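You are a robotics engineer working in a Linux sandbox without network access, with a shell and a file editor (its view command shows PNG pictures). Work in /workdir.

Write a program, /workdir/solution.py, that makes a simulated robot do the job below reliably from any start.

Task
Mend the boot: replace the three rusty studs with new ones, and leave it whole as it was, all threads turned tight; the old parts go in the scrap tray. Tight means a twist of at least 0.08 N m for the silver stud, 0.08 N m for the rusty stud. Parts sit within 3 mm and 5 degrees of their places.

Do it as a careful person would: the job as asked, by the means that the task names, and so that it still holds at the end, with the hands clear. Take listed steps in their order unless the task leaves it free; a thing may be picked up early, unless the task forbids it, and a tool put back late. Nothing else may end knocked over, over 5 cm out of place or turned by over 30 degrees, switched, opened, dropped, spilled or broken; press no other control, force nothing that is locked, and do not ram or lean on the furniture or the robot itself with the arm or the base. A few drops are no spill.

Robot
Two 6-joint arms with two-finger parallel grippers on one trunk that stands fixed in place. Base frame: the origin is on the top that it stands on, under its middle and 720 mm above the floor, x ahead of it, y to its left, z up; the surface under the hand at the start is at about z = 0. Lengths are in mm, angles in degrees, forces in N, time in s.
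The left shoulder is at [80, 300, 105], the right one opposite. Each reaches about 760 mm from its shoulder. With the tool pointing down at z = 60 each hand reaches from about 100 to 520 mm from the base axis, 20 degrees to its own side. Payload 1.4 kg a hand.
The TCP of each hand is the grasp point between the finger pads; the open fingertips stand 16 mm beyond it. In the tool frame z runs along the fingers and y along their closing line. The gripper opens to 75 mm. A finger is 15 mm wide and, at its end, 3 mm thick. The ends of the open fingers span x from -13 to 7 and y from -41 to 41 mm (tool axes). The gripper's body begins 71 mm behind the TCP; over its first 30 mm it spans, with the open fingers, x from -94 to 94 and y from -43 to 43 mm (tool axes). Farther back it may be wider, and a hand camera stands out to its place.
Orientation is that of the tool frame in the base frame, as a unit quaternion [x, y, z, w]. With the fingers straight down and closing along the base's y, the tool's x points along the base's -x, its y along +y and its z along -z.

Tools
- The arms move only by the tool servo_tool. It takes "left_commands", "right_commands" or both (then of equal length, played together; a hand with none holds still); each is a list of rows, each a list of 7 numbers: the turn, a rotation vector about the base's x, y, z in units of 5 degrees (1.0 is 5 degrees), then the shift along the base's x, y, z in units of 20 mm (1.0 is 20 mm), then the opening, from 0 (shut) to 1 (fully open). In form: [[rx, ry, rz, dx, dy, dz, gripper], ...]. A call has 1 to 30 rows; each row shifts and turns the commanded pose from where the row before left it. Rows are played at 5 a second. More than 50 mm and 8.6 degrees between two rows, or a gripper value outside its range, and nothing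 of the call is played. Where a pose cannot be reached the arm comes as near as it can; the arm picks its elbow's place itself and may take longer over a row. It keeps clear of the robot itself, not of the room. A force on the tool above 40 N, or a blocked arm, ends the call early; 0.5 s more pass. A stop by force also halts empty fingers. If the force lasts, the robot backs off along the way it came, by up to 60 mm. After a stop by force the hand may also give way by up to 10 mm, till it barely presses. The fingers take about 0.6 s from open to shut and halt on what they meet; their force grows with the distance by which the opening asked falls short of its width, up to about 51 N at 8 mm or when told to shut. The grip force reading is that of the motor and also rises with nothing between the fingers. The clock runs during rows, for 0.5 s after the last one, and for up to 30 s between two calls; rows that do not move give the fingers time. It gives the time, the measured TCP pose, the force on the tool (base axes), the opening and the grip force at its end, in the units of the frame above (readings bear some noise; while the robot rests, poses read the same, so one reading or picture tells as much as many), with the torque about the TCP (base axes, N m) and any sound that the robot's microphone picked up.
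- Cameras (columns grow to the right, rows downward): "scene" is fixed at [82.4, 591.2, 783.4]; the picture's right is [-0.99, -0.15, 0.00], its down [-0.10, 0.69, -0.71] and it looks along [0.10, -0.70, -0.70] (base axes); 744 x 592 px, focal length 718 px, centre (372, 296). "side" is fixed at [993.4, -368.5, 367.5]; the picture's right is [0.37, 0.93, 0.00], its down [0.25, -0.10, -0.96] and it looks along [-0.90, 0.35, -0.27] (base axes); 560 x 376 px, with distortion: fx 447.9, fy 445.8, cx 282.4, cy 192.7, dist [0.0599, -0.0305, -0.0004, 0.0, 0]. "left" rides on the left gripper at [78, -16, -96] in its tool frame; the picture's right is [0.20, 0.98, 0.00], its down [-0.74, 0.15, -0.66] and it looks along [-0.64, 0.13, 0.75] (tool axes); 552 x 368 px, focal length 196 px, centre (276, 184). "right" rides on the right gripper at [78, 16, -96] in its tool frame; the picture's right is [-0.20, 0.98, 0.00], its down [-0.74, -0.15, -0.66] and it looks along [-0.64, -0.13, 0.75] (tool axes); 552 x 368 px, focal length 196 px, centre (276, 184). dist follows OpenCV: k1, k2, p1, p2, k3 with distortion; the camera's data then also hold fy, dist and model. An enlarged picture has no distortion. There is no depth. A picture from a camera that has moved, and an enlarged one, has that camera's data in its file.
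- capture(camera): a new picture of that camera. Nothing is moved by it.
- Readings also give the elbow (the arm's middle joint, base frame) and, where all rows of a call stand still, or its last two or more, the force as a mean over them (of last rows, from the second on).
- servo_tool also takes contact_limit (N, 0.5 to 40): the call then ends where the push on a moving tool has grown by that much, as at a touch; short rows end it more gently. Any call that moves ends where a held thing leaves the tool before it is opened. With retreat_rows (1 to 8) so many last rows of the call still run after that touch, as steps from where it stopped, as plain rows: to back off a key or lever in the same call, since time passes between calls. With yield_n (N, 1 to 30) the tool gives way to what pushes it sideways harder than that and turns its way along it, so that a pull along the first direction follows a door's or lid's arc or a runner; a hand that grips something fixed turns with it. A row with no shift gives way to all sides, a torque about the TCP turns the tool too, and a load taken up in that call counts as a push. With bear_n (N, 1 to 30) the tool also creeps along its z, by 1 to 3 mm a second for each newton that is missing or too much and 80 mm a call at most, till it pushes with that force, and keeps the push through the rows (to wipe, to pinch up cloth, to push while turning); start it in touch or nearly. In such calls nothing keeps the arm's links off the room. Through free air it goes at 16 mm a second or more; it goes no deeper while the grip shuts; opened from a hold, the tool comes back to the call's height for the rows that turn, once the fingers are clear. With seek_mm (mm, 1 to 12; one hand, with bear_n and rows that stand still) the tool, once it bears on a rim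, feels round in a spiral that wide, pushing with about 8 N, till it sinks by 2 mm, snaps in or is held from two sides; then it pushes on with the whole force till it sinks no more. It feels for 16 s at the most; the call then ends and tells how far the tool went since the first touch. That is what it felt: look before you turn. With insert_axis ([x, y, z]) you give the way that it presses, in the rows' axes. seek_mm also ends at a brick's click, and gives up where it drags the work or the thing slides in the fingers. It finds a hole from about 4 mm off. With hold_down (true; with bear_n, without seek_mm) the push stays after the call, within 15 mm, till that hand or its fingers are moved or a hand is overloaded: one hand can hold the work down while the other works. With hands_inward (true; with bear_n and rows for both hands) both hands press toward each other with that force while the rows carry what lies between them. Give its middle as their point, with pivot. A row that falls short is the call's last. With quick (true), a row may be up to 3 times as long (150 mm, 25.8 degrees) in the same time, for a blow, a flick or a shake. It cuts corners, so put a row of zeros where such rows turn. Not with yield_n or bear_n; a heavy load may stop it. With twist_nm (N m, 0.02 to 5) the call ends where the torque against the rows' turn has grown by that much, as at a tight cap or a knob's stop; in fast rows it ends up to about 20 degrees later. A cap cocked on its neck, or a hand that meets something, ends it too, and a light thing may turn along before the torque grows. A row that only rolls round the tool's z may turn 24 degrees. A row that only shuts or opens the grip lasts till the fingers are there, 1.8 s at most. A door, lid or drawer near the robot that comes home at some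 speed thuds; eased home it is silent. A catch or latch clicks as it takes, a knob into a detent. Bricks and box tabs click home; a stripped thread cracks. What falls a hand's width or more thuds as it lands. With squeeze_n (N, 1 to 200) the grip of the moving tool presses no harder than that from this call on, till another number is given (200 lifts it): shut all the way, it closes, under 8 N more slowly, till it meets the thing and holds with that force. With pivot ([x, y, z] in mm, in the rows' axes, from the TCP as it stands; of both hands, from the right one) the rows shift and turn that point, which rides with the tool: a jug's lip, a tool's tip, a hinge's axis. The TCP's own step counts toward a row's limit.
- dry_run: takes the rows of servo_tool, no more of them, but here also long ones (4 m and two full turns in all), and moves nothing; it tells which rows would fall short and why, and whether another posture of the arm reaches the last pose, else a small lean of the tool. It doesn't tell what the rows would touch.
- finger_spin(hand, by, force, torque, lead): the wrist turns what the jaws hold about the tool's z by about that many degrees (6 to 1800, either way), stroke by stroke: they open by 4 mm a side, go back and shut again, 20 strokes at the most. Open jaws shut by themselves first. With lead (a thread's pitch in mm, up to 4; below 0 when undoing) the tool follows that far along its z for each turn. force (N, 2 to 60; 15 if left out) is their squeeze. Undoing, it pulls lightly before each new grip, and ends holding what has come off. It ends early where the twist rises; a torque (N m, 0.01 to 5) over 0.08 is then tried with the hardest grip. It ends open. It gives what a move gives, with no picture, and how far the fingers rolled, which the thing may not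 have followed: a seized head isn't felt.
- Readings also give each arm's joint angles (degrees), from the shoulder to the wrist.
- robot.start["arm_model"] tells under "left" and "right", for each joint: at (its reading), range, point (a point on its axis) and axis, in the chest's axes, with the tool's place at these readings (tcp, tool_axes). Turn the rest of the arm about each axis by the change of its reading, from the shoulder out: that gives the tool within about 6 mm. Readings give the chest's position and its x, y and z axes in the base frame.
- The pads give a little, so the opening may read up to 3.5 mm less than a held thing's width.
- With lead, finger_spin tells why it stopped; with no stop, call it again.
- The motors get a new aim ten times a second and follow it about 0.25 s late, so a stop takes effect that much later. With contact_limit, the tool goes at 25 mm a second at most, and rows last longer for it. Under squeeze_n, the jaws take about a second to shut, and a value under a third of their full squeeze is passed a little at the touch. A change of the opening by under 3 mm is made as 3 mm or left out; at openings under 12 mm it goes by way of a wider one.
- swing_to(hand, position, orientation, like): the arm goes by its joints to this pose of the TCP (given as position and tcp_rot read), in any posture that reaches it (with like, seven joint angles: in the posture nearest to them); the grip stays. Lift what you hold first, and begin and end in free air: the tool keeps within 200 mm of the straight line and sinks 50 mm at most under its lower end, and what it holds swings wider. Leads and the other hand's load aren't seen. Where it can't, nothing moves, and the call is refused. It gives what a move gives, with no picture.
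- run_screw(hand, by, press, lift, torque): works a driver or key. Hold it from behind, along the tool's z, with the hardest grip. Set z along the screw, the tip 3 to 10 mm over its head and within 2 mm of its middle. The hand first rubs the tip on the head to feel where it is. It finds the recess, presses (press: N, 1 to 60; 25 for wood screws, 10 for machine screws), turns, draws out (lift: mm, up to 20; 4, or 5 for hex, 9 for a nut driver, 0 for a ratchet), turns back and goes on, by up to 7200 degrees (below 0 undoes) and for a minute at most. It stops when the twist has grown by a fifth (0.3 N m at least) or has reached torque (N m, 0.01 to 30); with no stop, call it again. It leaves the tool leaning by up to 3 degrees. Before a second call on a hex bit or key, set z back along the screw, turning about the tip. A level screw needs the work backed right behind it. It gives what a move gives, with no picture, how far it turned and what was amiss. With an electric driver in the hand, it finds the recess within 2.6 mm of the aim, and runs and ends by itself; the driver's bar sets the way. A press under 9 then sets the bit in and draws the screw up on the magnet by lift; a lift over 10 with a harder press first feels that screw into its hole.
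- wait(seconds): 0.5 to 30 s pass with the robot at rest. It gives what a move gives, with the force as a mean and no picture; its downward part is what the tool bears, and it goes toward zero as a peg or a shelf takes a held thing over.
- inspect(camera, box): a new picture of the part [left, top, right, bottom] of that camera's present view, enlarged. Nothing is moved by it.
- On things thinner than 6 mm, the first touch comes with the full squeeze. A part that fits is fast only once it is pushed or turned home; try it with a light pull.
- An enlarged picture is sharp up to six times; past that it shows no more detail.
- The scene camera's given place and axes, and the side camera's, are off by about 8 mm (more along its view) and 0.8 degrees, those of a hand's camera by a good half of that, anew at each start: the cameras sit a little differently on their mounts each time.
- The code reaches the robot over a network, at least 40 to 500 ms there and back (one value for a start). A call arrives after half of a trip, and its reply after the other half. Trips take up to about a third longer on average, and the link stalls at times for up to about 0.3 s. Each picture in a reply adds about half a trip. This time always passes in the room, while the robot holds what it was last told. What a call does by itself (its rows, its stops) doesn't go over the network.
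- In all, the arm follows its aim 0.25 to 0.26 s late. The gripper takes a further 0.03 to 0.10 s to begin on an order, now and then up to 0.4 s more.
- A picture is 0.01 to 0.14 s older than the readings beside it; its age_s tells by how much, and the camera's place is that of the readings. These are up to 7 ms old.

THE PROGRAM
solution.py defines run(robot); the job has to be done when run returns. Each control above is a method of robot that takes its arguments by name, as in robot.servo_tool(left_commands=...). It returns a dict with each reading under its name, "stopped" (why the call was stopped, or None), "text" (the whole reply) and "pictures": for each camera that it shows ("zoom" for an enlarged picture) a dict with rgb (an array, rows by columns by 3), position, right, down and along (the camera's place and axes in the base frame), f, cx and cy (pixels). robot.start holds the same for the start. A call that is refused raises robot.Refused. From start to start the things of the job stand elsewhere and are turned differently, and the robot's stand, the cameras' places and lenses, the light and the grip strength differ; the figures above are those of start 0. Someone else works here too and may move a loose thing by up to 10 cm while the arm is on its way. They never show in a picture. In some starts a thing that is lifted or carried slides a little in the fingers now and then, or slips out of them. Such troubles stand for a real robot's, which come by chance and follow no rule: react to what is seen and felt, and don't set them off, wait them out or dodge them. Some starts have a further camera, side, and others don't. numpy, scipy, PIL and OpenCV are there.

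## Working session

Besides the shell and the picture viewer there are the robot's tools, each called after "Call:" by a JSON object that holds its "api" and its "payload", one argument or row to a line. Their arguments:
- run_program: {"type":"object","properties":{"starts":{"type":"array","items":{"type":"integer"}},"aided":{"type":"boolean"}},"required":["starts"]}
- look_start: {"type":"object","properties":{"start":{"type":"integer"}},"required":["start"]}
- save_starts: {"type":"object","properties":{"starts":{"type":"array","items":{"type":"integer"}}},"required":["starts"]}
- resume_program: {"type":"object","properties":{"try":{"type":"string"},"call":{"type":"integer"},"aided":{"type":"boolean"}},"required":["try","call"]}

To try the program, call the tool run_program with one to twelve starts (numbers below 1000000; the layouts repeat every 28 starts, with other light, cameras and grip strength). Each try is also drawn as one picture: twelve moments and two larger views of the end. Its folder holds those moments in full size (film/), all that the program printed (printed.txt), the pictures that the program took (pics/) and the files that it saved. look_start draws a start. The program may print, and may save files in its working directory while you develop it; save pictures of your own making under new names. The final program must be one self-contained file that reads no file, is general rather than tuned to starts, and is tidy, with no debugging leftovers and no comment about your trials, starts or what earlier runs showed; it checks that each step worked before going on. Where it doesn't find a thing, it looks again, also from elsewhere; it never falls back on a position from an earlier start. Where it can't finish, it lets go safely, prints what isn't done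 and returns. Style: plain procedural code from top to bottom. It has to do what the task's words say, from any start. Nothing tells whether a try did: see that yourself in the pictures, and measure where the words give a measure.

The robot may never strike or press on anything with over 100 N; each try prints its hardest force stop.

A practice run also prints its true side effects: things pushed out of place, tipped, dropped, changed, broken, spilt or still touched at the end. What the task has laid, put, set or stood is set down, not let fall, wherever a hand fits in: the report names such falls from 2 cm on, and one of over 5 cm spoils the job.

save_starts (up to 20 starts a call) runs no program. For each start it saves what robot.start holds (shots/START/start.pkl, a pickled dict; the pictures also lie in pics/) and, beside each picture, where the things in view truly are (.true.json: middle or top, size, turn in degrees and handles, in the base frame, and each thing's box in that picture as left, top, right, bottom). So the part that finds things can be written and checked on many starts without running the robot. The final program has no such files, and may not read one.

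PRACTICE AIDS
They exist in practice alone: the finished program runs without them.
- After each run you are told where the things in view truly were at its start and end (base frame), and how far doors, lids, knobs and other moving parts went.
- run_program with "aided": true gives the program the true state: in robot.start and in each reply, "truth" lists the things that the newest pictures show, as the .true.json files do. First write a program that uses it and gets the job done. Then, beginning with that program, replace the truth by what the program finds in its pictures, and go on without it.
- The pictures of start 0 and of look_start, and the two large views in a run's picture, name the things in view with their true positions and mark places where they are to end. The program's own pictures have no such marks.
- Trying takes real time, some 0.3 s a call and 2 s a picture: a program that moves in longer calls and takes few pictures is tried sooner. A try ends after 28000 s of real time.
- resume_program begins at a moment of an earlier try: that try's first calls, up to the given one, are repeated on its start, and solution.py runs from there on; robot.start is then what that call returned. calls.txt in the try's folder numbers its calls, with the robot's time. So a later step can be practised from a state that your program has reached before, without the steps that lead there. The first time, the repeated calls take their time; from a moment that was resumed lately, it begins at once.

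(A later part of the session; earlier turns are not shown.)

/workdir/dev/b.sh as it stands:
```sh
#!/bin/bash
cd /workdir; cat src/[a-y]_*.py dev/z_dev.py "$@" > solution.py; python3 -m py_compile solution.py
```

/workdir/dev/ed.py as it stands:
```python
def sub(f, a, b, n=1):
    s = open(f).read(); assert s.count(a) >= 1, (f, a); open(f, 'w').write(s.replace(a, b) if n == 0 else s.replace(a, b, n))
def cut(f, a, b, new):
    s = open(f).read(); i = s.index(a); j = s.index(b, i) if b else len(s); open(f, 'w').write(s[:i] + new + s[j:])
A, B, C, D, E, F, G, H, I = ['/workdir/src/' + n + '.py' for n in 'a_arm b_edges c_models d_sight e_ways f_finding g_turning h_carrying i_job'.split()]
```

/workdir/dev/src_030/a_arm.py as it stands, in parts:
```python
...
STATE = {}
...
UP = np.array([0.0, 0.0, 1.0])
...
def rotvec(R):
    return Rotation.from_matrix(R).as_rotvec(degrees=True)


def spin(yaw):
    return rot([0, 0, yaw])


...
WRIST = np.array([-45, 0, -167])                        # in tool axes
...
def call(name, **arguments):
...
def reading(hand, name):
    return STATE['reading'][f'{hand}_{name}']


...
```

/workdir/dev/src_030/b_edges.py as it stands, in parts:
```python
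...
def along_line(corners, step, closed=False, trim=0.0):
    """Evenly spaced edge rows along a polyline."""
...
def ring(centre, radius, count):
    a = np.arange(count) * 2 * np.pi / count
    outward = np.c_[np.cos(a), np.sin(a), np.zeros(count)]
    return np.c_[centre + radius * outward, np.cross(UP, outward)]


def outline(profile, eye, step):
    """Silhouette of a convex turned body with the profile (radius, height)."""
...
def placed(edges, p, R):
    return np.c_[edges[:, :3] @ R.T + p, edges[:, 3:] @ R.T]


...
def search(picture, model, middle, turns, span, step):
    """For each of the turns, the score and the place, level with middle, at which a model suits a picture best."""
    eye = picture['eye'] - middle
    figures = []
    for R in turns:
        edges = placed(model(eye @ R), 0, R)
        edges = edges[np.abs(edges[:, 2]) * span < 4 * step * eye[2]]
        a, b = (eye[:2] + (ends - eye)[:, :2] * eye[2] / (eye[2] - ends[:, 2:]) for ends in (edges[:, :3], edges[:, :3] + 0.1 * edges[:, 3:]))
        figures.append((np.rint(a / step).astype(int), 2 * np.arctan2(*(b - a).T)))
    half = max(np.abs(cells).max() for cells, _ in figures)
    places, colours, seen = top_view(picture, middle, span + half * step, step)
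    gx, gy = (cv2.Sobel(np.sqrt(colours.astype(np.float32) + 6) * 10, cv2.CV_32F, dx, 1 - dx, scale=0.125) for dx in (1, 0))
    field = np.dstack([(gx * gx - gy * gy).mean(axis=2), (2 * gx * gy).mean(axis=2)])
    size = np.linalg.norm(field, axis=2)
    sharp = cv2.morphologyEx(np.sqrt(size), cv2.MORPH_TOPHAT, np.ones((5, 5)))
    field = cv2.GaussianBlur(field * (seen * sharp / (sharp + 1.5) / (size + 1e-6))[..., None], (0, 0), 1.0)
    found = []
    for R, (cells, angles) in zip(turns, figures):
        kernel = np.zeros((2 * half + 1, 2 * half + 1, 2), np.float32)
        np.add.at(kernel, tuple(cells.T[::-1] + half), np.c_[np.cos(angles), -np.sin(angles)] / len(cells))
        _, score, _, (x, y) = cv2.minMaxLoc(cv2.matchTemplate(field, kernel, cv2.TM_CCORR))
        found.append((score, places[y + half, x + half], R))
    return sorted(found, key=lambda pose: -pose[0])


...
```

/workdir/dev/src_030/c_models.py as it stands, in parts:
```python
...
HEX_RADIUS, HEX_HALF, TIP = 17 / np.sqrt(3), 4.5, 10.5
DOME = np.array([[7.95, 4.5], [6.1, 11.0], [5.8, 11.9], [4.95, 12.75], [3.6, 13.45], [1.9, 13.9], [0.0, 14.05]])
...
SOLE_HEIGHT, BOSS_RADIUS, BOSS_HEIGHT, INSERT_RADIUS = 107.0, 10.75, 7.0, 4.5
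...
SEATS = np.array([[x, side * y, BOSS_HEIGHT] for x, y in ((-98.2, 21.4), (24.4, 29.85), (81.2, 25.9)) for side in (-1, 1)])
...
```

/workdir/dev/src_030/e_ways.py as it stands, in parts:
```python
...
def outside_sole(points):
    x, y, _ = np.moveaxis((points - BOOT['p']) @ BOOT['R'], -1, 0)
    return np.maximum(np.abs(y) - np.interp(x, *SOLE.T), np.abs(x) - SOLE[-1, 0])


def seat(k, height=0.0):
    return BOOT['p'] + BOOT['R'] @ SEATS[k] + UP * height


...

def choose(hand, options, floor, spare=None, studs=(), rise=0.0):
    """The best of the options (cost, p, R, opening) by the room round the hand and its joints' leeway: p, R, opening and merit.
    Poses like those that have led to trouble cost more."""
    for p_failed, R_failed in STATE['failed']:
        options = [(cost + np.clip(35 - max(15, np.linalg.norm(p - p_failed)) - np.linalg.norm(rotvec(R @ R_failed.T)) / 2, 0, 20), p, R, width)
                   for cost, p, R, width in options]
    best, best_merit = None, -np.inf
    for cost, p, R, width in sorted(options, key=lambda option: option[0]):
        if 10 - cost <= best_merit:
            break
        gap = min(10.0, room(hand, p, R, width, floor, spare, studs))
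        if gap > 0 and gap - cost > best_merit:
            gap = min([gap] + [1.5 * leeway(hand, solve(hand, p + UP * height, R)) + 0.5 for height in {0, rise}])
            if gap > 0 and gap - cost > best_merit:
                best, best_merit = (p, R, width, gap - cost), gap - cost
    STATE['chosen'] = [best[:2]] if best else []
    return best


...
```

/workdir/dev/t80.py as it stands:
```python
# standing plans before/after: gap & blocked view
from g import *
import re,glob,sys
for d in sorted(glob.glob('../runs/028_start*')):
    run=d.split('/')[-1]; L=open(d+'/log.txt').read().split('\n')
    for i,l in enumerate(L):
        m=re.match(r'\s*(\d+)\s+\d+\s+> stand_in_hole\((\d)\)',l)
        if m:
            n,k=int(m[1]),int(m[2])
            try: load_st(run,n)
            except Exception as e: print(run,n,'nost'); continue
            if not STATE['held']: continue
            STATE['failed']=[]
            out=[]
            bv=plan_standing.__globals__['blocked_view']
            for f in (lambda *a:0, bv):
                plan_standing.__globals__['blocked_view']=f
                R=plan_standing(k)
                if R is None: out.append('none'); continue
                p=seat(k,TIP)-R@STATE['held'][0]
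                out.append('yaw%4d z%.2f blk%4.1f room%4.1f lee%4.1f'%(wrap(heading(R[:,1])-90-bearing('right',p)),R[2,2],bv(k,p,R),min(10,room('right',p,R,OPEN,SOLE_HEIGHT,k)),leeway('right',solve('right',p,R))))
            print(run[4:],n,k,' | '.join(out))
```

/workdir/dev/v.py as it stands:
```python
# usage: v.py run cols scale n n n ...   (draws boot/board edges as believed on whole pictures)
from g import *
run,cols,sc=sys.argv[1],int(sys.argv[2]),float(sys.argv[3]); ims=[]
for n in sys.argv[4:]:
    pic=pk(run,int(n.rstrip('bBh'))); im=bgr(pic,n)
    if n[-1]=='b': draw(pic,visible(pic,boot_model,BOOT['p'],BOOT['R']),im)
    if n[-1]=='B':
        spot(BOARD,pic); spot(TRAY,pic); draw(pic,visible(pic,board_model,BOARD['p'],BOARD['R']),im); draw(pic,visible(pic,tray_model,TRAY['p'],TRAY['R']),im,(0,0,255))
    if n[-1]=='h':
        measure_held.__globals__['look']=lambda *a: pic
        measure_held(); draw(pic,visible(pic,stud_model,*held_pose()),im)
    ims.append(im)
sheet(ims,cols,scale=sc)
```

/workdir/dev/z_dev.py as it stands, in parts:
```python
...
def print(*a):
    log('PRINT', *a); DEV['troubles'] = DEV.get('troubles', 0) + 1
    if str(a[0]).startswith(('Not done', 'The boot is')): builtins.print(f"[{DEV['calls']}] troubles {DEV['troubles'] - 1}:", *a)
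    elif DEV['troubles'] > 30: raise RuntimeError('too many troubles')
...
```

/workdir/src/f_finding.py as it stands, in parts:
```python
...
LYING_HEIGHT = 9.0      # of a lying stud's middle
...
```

```bash
cd /workdir; sed -n 1,183p src/a_arm.py; cat src/c_models.py; cat src/[a-y]_*.py > /tmp/final.py; awk 'length>140' /tmp/final.py | wc -l; python - <<'EOF'
import ast,re
src=open('/tmp/final.py').read(); t=ast.parse(src)
names=[n.name for n in t.body if isinstance(n,ast.FunctionDef)]+[x.id for n in t.body if isinstance(n,ast.Assign) for tg in n.targets for x in ast.walk(tg) if isinstance(x,ast.Name)]
print('unused',[n for n in names if len(re.findall(r'\b'+n+r'\b',src))<2]); print('dups',{n for n in names if names.count(n)>1})
print([l for l in src.split('\n') if re.search(r'open\(|pickle|truth|trial|start \d|run \d|TODO|debug',l)])
EOF
```

```text
import functools

import cv2
import numpy as np
from scipy.optimize import least_squares
from scipy.spatial.transform import Rotation

STATE = {}
ARM = {'left': {'slots': np.arange(12)}, 'right': {'slots': np.arange(12, 24)}}


class Trouble(Exception):
    """A step didn't work and has to be begun again."""


# ---------------------------------------------------------------- geometry

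UP = np.array([0.0, 0.0, 1.0])
DOWN = np.diag([-1.0, 1.0, -1.0])


def unit(v):
    v = np.asarray(v, float)
    return v / (np.linalg.norm(v) + 1e-12)


def rot(degrees):
    """Rotation matrix of a rotation vector."""
    return cv2.Rodrigues(np.radians(np.asarray(degrees, float)))[0]


def rotvec(R):
    return Rotation.from_matrix(R).as_rotvec(degrees=True)


def spin(yaw):
    return rot([0, 0, yaw])


def facing(yaw, lean=0.0):
    """Tool axes with the camera looking toward yaw, and the fingers leaning that way from straight down."""
    return spin(yaw) @ rot([0, -lean, 0]) @ DOWN


def heading(v):
    return float(np.degrees(np.arctan2(v[1], v[0])))


def wrap(angle, period=360):
    return (angle + period / 2) % period - period / 2


def turn_onto(a, b):
    """The least rotation that takes the direction a to b."""
    axis = np.cross(unit(a), unit(b))
    return rot(unit(axis) * np.degrees(np.arctan2(np.linalg.norm(axis), unit(a) @ unit(b))))


# ---------------------------------------------------------------- arms

JOINTS = [0, 1, 3, 4, 5, 6]
WRIST = np.array([-45, 0, -167])                        # in tool axes
PLAY = np.array([0.28, 0.65, 0.6, 0.58, 0.47, 0.4])     # degrees by which friction makes each joint trail its aim


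def call(name, **arguments):
    try:
        reply = getattr(STATE['robot'], name)(**arguments)
    except STATE['robot'].Refused as refusal:
        raise Trouble(f'{name} was refused: {refusal}') from None
    if 'time' in reply:
        STATE['reading'] = reply
    return reply


def reading(hand, name):
    return STATE['reading'][f'{hand}_{name}']


def read_pose(hand):
    return np.array(reading(hand, 'position')), Rotation.from_quat(reading(hand, 'tcp_rot')).as_matrix()


def set_up_arm(hand):
    start = STATE['reading']
    model = {key: np.array(value, float) for key, value in start['arm_model'][hand].items()}
    ARM[hand].update(model=model, chest=np.array(start['chest position']), limits=model['range'][JOINTS] + [1.2, -1.2],
                     aim=read_pose(hand), sag=np.zeros(6), opening=1.0,
                     offsets=np.zeros(6), shift=np.zeros(3), twist=np.eye(3), parked=False)
    ARM[hand]['sighted at'] = joints(hand)


def forward(hand, q):
    """Tool pose and Jacobian (per degree) at the joint angles q."""
    model = ARM[hand]['model']
    R, t, axes, points = np.eye(3), ARM[hand]['chest'], np.zeros((6, 3)), np.zeros((6, 3))
    for i, j in enumerate(JOINTS):
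        axes[i], points[i] = R @ unit(model['axis'][j]), R @ model['point'][j] + t
        T = rot(axes[i] * (q[i] - model['at'][j]))
        R, t = T @ R, T @ (t - points[i]) + points[i]
    p = R @ model['tcp'] + t
    return p, R @ model['tool_axes'].T, np.vstack([np.radians(np.cross(axes, p - points)).T, axes.T])


def inverse(hand, p, R, q):
    """Joint angles near q for a tool pose; NaN where there are none."""
    q = np.array(q, float)
    for _ in range(30):
        p_now, R_now, J = forward(hand, q)
        error = np.r_[p - p_now, rotvec(R @ R_now.T)]
        if np.abs(error).max() < 0.01:
            return q
        step = np.linalg.solve(J.T @ J + 1e-4 * np.eye(6), J.T @ error)
        q += step * min(1.0, 25 / np.abs(step).max())
    return np.full(6, np.nan)


def joints(hand):
    q = np.array(reading(hand, 'joint angles'))[JOINTS]
    fine = inverse(hand, *read_pose(hand), q)
    return fine if np.abs(fine - q).max() < 1 else q


def tool(hand, q=None):
    """Where the tool is believed to be truly: the readings with the corrections found by sight."""
    arm = ARM[hand]
    p, R, _ = forward(hand, (joints(hand) if q is None else q) + arm['offsets'])
    return p + arm['shift'], arm['twist'] @ R


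def posture(hand, p, R):
    """Rough joint angles for a tool pose."""
    turn = bearing(hand, p + R @ WRIST)
    pitch, swing, roll = Rotation.from_matrix(spin(-turn) @ R @ DOWN).as_euler('YXZ', degrees=True)
    mirror = ARM[hand]['model']['axis'][0][2]
    return np.array([mirror * turn, 10, 105, 65 + pitch, 90 - mirror * swing, -mirror * roll])


def solve(hand, p, R, near=None):
    """Joint readings at which the tool truly has this pose."""
    arm = ARM[hand]
    near = posture(hand, p, R) if near is None else near
    return inverse(hand, p - arm['shift'], arm['twist'].T @ R, near + arm['offsets']) - arm['offsets']


def reaching(hand, p, R, near=None):
    """Joint readings for a pose. Where the joints' limits forbid it, the tool turns away by as little as will do."""
    def misfit(q):
        p_now, R_now = tool(hand, q)
        return np.r_[p_now - p, 0.1 * rotvec(R_now @ R.T)]

    near = posture(hand, p, R) if near is None else near
    exact, limits = solve(hand, p, R, near), (ARM[hand]['limits'] + [0.5, -0.5]).T
    if leeway(hand, exact) > 0.5:
        return exact
    nearest = least_squares(misfit, np.clip(near, *limits), bounds=limits, method='dogbox', x_scale=10.0, ftol=1e-5, xtol=1e-5)
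    if np.linalg.norm(nearest.fun[:3]) > 15:
        raise Trouble('a place is out of reach')
    return nearest.x


def leeway(hand, q):
    """Degrees left to the nearest joint limit."""
    limits = ARM[hand]['limits']
    return -180.0 if np.isnan(q).any() else min((q - limits[:, 0]).min(), (limits[:, 1] - q).min())


def bearing(hand, p):
    return heading(p - ARM[hand]['model']['point'][0])


def lag(hand):
    """Degrees by which the joints trail their aim."""
    now = joints(hand)
    return np.nan_to_num(inverse(hand, *ARM[hand]['aim'], now) - now)


def reset_aim(hand):
    """Makes the measured pose the commanded one, which is no longer known once the arm has had to give way."""
    ARM[hand].update(aim=read_pose(hand), sag=np.zeros(6))
    call('swing_to', hand=hand, position=reading(hand, 'position'), orientation=reading(hand, 'tcp_rot'), like=reading(hand, 'joint angles'))



# ---------------------------------------------------------------- shapes
# Stud axes: the origin is in the hexagon's middle, z runs to the dome and x to a corner.

HEX_RADIUS, HEX_HALF, TIP = 17 / np.sqrt(3), 4.5, 10.5
DOME = np.array([[7.95, 4.5], [6.1, 11.0], [5.8, 11.9], [4.95, 12.75], [3.6, 13.45], [1.9, 13.9], [0.0, 14.05]])
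CORNERS = [spin(a) @ [HEX_RADIUS, 0, -HEX_HALF] for a in range(0, 361, 60)]
FLATS = np.array([spin(a)[:, 0] for a in (30, 90, 150)])
HEX_EDGES = np.vstack([along_line(ends, 1.5, trim=0.6) for a, b in zip(CORNERS, CORNERS[1:])
                       for ends in ([a, b], [a + 2 * HEX_HALF * UP, b + 2 * HEX_HALF * UP], [a, a + 2 * HEX_HALF * UP])])
PROFILE = np.vstack([[[2.5, -TIP], [8.5, -HEX_HALF], [8.5, HEX_HALF]], DOME])
BALL = np.array([unit(v) for v in grid(np.eye(3), [1] * 3, [1] * 3)])

# Boot axes: the origin is in the middle of the sole's face, x runs to the toe and z up.
SOLE_HEIGHT, BOSS_RADIUS, BOSS_HEIGHT, INSERT_RADIUS = 107.0, 10.75, 7.0, 4.5
LAST_HALF, LAST_HEIGHT = np.array([133, 56]), 20.0      # of the plate that the boot stands on
SEATS = np.array([[x, side * y, BOSS_HEIGHT] for x, y in ((-98.2, 21.4), (24.4, 29.85), (81.2, 25.9)) for side in (-1, 1)])
WORN = 3                # how many of the seats hold rusty studs
SOLE = np.array([[-131.9, 3.0], [-127.9, 19.5], [-117.6, 30.2], [-105, 33.6], [-93, 35.4], [-60, 34.5], [-30, 34.5], [-21, 35.2],
                 [0, 39.5], [25, 45.35], [59, 46.7], [81, 43.75], [100, 37.2], [111.5, 30.3], [127.3, 14.0], [131.9, 3.0]])
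SOLE_RIM = np.c_[np.vstack([SOLE * [1, -1], SOLE[::-1]]), np.zeros(2 * len(SOLE))]
STRIPE = [[-70.2, -4.75, 1.1], [103.8, -4.75, 1.1], [103.8, 4.75, 1.1], [-70.2, 4.75, 1.1]]
BOOT_EDGES = np.vstack([along_line(SOLE_RIM, 3, True), along_line(SOLE_RIM - 5.8 * UP, 3, True), along_line(STRIPE, 2.5, True)]
                       + [ring(seat - UP * drop, BOSS_RADIUS, 30) for seat in SEATS for drop in (0, BOSS_HEIGHT)])

# Board, tray and cup: the origin is in the middle of the top face or rim.
BOARD_HEIGHT, BOARD_HALF, RACK_HEIGHT, RACK_HALF, RACK_MIDDLE = 8.0, np.array([100, 110]), 10.0, np.array([75, 16]), np.array([0, -72])
TRAY_DEPTH, TRAY_HALF = 18.0, np.array([75, 55])
CUP_HEIGHT, CUP_RADIUS, CUP_FOOT = 95.0, 38.0, 32.0


def extent(axis, direction):
    """How far a stud with this axis reaches from its middle in a direction."""
    along = np.clip(axis @ direction, -1, 1)
    return (PROFILE @ [np.sqrt(1 - along ** 2), along]).max()


def in_stud(points):
    radius, z = np.hypot(points[..., 0], points[..., 1]), points[..., 2]
    hexagon = (np.abs(points @ FLATS.T).max(axis=-1) < 8.42) & (np.abs(z) < HEX_HALF - 0.08)
    dome = (z > 0) & (radius < np.interp(z, DOME[:, 1], DOME[:, 0]) - 0.25)
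    return hexagon | dome | ((z > 0.1 - TIP) & (z < 0) & (radius < 2.3))


def stud_model(eye):
    shank = np.array([[2.5, -HEX_HALF], [2.5, -TIP]])
    return unhidden(np.vstack([HEX_EDGES, outline(DOME, eye, 1.5), outline(shank, eye, 1.2)]), eye, in_stud)


def boot_model(eye):
    """The sole with its bosses, the brass inserts of empty seats and the domes of the studs that are known to sit tight."""
    seated = SEATS[[state in ('rusty', 'silver', 'unknown') for state in STATE['seats']]]

    def inside(points):
        solid = (points[..., 2] < -0.05) & (np.abs(points[..., 1]) < np.interp(points[..., 0], *SOLE.T, left=-1, right=-1) - 0.1)
        for seat, state in zip(SEATS, STATE['seats']):
            top = -0.05 if state == 'empty' else 15
            solid |= (np.hypot(points[..., 0] - seat[0], points[..., 1] - seat[1]) < BOSS_RADIUS - 0.15 - 0.25 * np.maximum(points[..., 2] - seat[2], 0)) & (points[..., 2] < seat[2] + top)
        return solid

    domes = [placed(outline(DOME, eye - seat, 1.5), seat, np.eye(3)) for seat in seated + HEX_HALF * UP]
    inserts = [ring(seat, INSERT_RADIUS, 16) for seat, state in zip(SEATS, STATE['seats']) if state == 'empty']
    return unhidden(np.vstack([BOOT_EDGES] + domes + inserts), eye, inside, 40)


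def box_edges(eye, middle, half, top, bottom, trim=2.0):
    """The top edges of an upright box, and its bottom edges on the sides that face the eye."""
    corners = middle + half * np.array([[-1, -1], [1, -1], [1, 1], [-1, 1], [-1, -1]])
    upper = np.vstack([along_line(np.c_[[a, b], [top, top]], 3, trim=trim) for a, b in zip(corners, corners[1:])])
    facing = (np.cross(upper[:, 3:], UP) * (eye - upper[:, :3])).sum(axis=1) > 0.15 * abs(eye[2])
    return np.vstack([upper, placed(upper[facing], UP * (bottom - top), np.eye(3))])


def rack_model(eye):
    holes = [ring(np.r_[RACK_MIDDLE + [x, 0], RACK_HEIGHT], 3, 12) for x in (-50, 0, 50)]
    return np.vstack([box_edges(eye, RACK_MIDDLE, RACK_HALF, RACK_HEIGHT, 0)] + holes)


def board_model(eye):
    return np.vstack([box_edges(eye, 0, BOARD_HALF, 0, -BOARD_HEIGHT), rack_model(eye)])


def tray_model(eye):
    return box_edges(eye, 0, TRAY_HALF, 0, -TRAY_DEPTH - 4, 14)


def cup_model(eye):
    return np.vstack([ring(np.zeros(3), CUP_RADIUS, 60), outline(np.array([[CUP_FOOT, -CUP_HEIGHT], [CUP_RADIUS, 0]]), eye, 4)])


def finger_edges(width):
    lines = np.array([[[6, 3.0, 15], [6, 7.7, -11]], [[6, 7.7, -11], [6, 12.2, -22]], [[6, 0.5, 16], [6, 2.6, 16]],
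                      [[5, 0, 16], [-5, 0, 16]], [[-7, 0, 14.9], [-30.6, 0.8, -12]]]) + [0, width / 2, 0]
    return np.vstack([along_line(ends * [1, side, 1], 1.0) for ends in lines for side in (-1, 1)])


def hand_solids(width):
    """Convex parts that cover the fingers and the gripper's front, in tool axes."""
    tip = [(6.5, 16.5, 3.3), (-7, 16.5, 3.3), (6.5, -11, 8.2), (-31, -11, 8.2)]
    root = [(6.5, -11, 8.2), (-31, -11, 8.2), (8, -70, 36), (-56, -40, 20), (-95, -60, 25)]
    fingers = [np.array([[x, side * (width / 2 + y), z] for x, z, thick in part for y in (0, thick)])
               for part in (tip, root) for side in (-1, 1)]
    return fingers + [np.array([[x, y, z] for x in (-95, 9) for y in (-50, 50) for z in (-66, -100)])]

9
unused ['run']
dups set()
[]
```

```bash
cd /workdir; awk 'length>140 {print FILENAME": "$0}' src/*.py
```

```text
src/a_arm.py:     call('swing_to', hand=hand, position=reading(hand, 'position'), orientation=reading(hand, 'tcp_rot'), like=reading(hand, 'joint angles'))
src/b_edges.py:         a, b = (eye[:2] + (ends - eye)[:, :2] * eye[2] / (eye[2] - ends[:, 2:]) for ends in (edges[:, :3], edges[:, :3] + 0.1 * edges[:, 3:]))
src/c_models.py:             solid |= (np.hypot(points[..., 0] - seat[0], points[..., 1] - seat[1]) < BOSS_RADIUS - 0.15 - 0.25 * np.maximum(points[..., 2] - seat[2], 0)) & (points[..., 2] < seat[2] + top)
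src/d_sight.py:         p, _, quality = locate(picture, cup_model, np.r_[middle[:2], CUP_HEIGHT], [np.eye(3)], 260, 2.5, (20, 20, 6, 2, 2, 1), (-14, -7, 0, 7, 14))
src/e_ways.py:     return np.vstack(corners + [along_line(line, 6)[:, :3] for line in corners] + [ring(WRIST + UP * z, 36, 12)[:, :3] for z in (-40, 0, 40)])
src/e_ways.py:         options = [(cost + np.clip(35 - max(15, np.linalg.norm(p - p_failed)) - np.linalg.norm(rotvec(R @ R_failed.T)) / 2, 0, 20), p, R, width)
src/f_finding.py: VIEWS = [(0, 140), (-45, 170), (45, 170), (25, 290), (-20, 290), (-55, 290), (60, 290), (75, 220), (45, 380), (70, 400), (0, 390), (-80, 180)]
src/f_finding.py: ON_END = [spin(yaw) @ rot([0, 152, 0]) @ spin(roll) for roll in (0, 30) for yaw in range(0, 360, 15)] + [spin(yaw) for yaw in range(0, 60, 10)]
src/f_finding.py:     on_sole = outside_sole(picture['eye'] + (places - picture['eye']) * (picture['eye'][2] - SOLE_HEIGHT - 9) / (picture['eye'][2] - height))
```

```bash
cd /workdir/dev; cat > p8.py <<'EOF'
from ed import *
sub(A, 'import functools\n', '''"""Replaces the three rusty studs of a football boot that stands sole up.

Things are found by fitting the edges of their shapes to the hand cameras' pictures; each sighting of the boot also corrects
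the arm's readings. The rusty studs are undone in strokes and laid in the scrap tray. Each new stud is then fetched, stood
in its hole and turned home. Every step is checked, and begun again where it didn't work. Lengths are in mm, angles in degrees.
"""
import functools
''')
sub(A, """    call('swing_to', hand=hand, position=reading(hand, 'position'), orientation=reading(hand, 'tcp_rot'), like=reading(hand, 'joint angles'))""",
 """    call('swing_to', hand=hand, position=reading(hand, 'position'), orientation=reading(hand, 'tcp_rot'),
         like=reading(hand, 'joint angles'))""")
sub(B, """/ (eye[2] - ends[:, 2:]) for ends in (edges""", """/ (eye[2] - ends[:, 2:])
                for ends in (edges""")
sub(C, """        for seat, state in zip(SEATS, STATE['seats']):
            top = -0.05 if state == 'empty' else 15
            solid |= (np.hypot(points[..., 0] - seat[0], points[..., 1] - seat[1]) < BOSS_RADIUS - 0.15 - 0.25 * np.maximum(points[..., 2] - seat[2], 0)) & (points[..., 2] < seat[2] + top)
""", """        for boss, state in zip(SEATS, STATE['seats']):
            x, y, z = np.moveaxis(points - boss, -1, 0)
            solid |= (np.hypot(x, y) < BOSS_RADIUS - 0.15 - 0.25 * np.maximum(z, 0)) & (z < (-0.05 if state == 'empty' else 15))
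""")
sub(C, """[placed(outline(DOME, eye - seat, 1.5), seat, np.eye(3)) for seat in seated + HEX_HALF * UP]""", """[placed(outline(DOME, eye - middle, 1.5), middle, np.eye(3)) for middle in seated + HEX_HALF * UP]""")
sub(C, """[ring(seat, INSERT_RADIUS, 16) for seat, state in zip""", """[ring(boss, INSERT_RADIUS, 16) for boss, state in zip""")
sub(C, """[ring(seat - UP * drop, BOSS_RADIUS, 30) for seat in SEATS""", """[ring(boss - UP * drop, BOSS_RADIUS, 30) for boss in SEATS""")
sub(C, "    facing = (np.cross(upper", "    near = (np.cross(upper"); sub(C, "upper[facing]", "upper[near]")
sub(D, """260, 2.5, (20, 20, 6, 2, 2, 1), (-14""", """260, 2.5,
                               (20, 20, 6, 2, 2, 1), (-14""")
sub(E, """    return np.vstack(corners + [along_line(line, 6)[:, :3] for line in corners] + [ring(WRIST + UP * z, 36, 12)[:, :3] for z in (-40, 0, 40)])""",
"""    wrist = [ring(WRIST + UP * z, 36, 12)[:, :3] for z in (-40, 0, 40)]
    return np.vstack(corners + [along_line(line, 6)[:, :3] for line in corners] + wrist)""")
cut(E, "def choose(", "    best, best_merit = None", '''def mistrust(p, R):
    """The cost of a pose for being like those that have led to trouble."""
    return sum(np.clip(35 - max(15, np.linalg.norm(p - p_failed)) - np.linalg.norm(rotvec(R @ R_failed.T)) / 2, 0, 20)
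               for p_failed, R_failed in STATE['failed'])


def choose(hand, options, floor, spare=None, studs=(), rise=0.0):
    """The best of the options (cost, p, R, opening) by the room round the hand and its joints' leeway: p, R, opening and merit."""
    options = [(cost + mistrust(p, R), p, R, width) for cost, p, R, width in options]
''')
sub(F, "(60, 290), (75, 220), (45, 380)", "(60, 290),\n         (75, 220), (45, 380)")
sub(F, "for yaw in range(0, 360, 15)] + [spin(yaw) for yaw in range(0, 60, 10)]", "for yaw in range(0, 360, 15)]\nON_END += [spin(yaw) for yaw in range(0, 60, 10)]")
sub(F, """    on_sole = outside_sole(picture['eye'] + (places - picture['eye']) * (picture['eye'][2] - SOLE_HEIGHT - 9) / (picture['eye'][2] - height))
    score *= (np.linalg.norm(places - picture['eye'], axis=2) < 460)""", """    eye = picture['eye']
    on_sole = outside_sole(eye + (places - eye) * (eye[2] - SOLE_HEIGHT - LYING_HEIGHT) / (eye[2] - height))
    score *= (np.linalg.norm(places - eye, axis=2) < 460)""")
EOF
python p8.py; cd ..; dev/b.sh; cd dev; timeout 300 python t80.py 2>&1 | head -3; python v.py 030_start270 3 0.7 869b 871h 872b; cd ..
```

```text
start100 417 0 yaw -70 z-0.62 blk 0.0 room10.0 lee14.5 | yaw -70 z-0.62 blk 0.0 room10.0 lee14.5
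start100 573 3 yaw   2 z-0.65 blk 0.0 room10.0 lee42.7 | yaw   2 z-0.65 blk 0.0 room10.0 lee42.7
start100 760 4 yaw  32 z-0.63 blk 0.0 room10.0 lee38.3 | yaw  32 z-0.63 blk 0.0 room10.0 lee38.3
```

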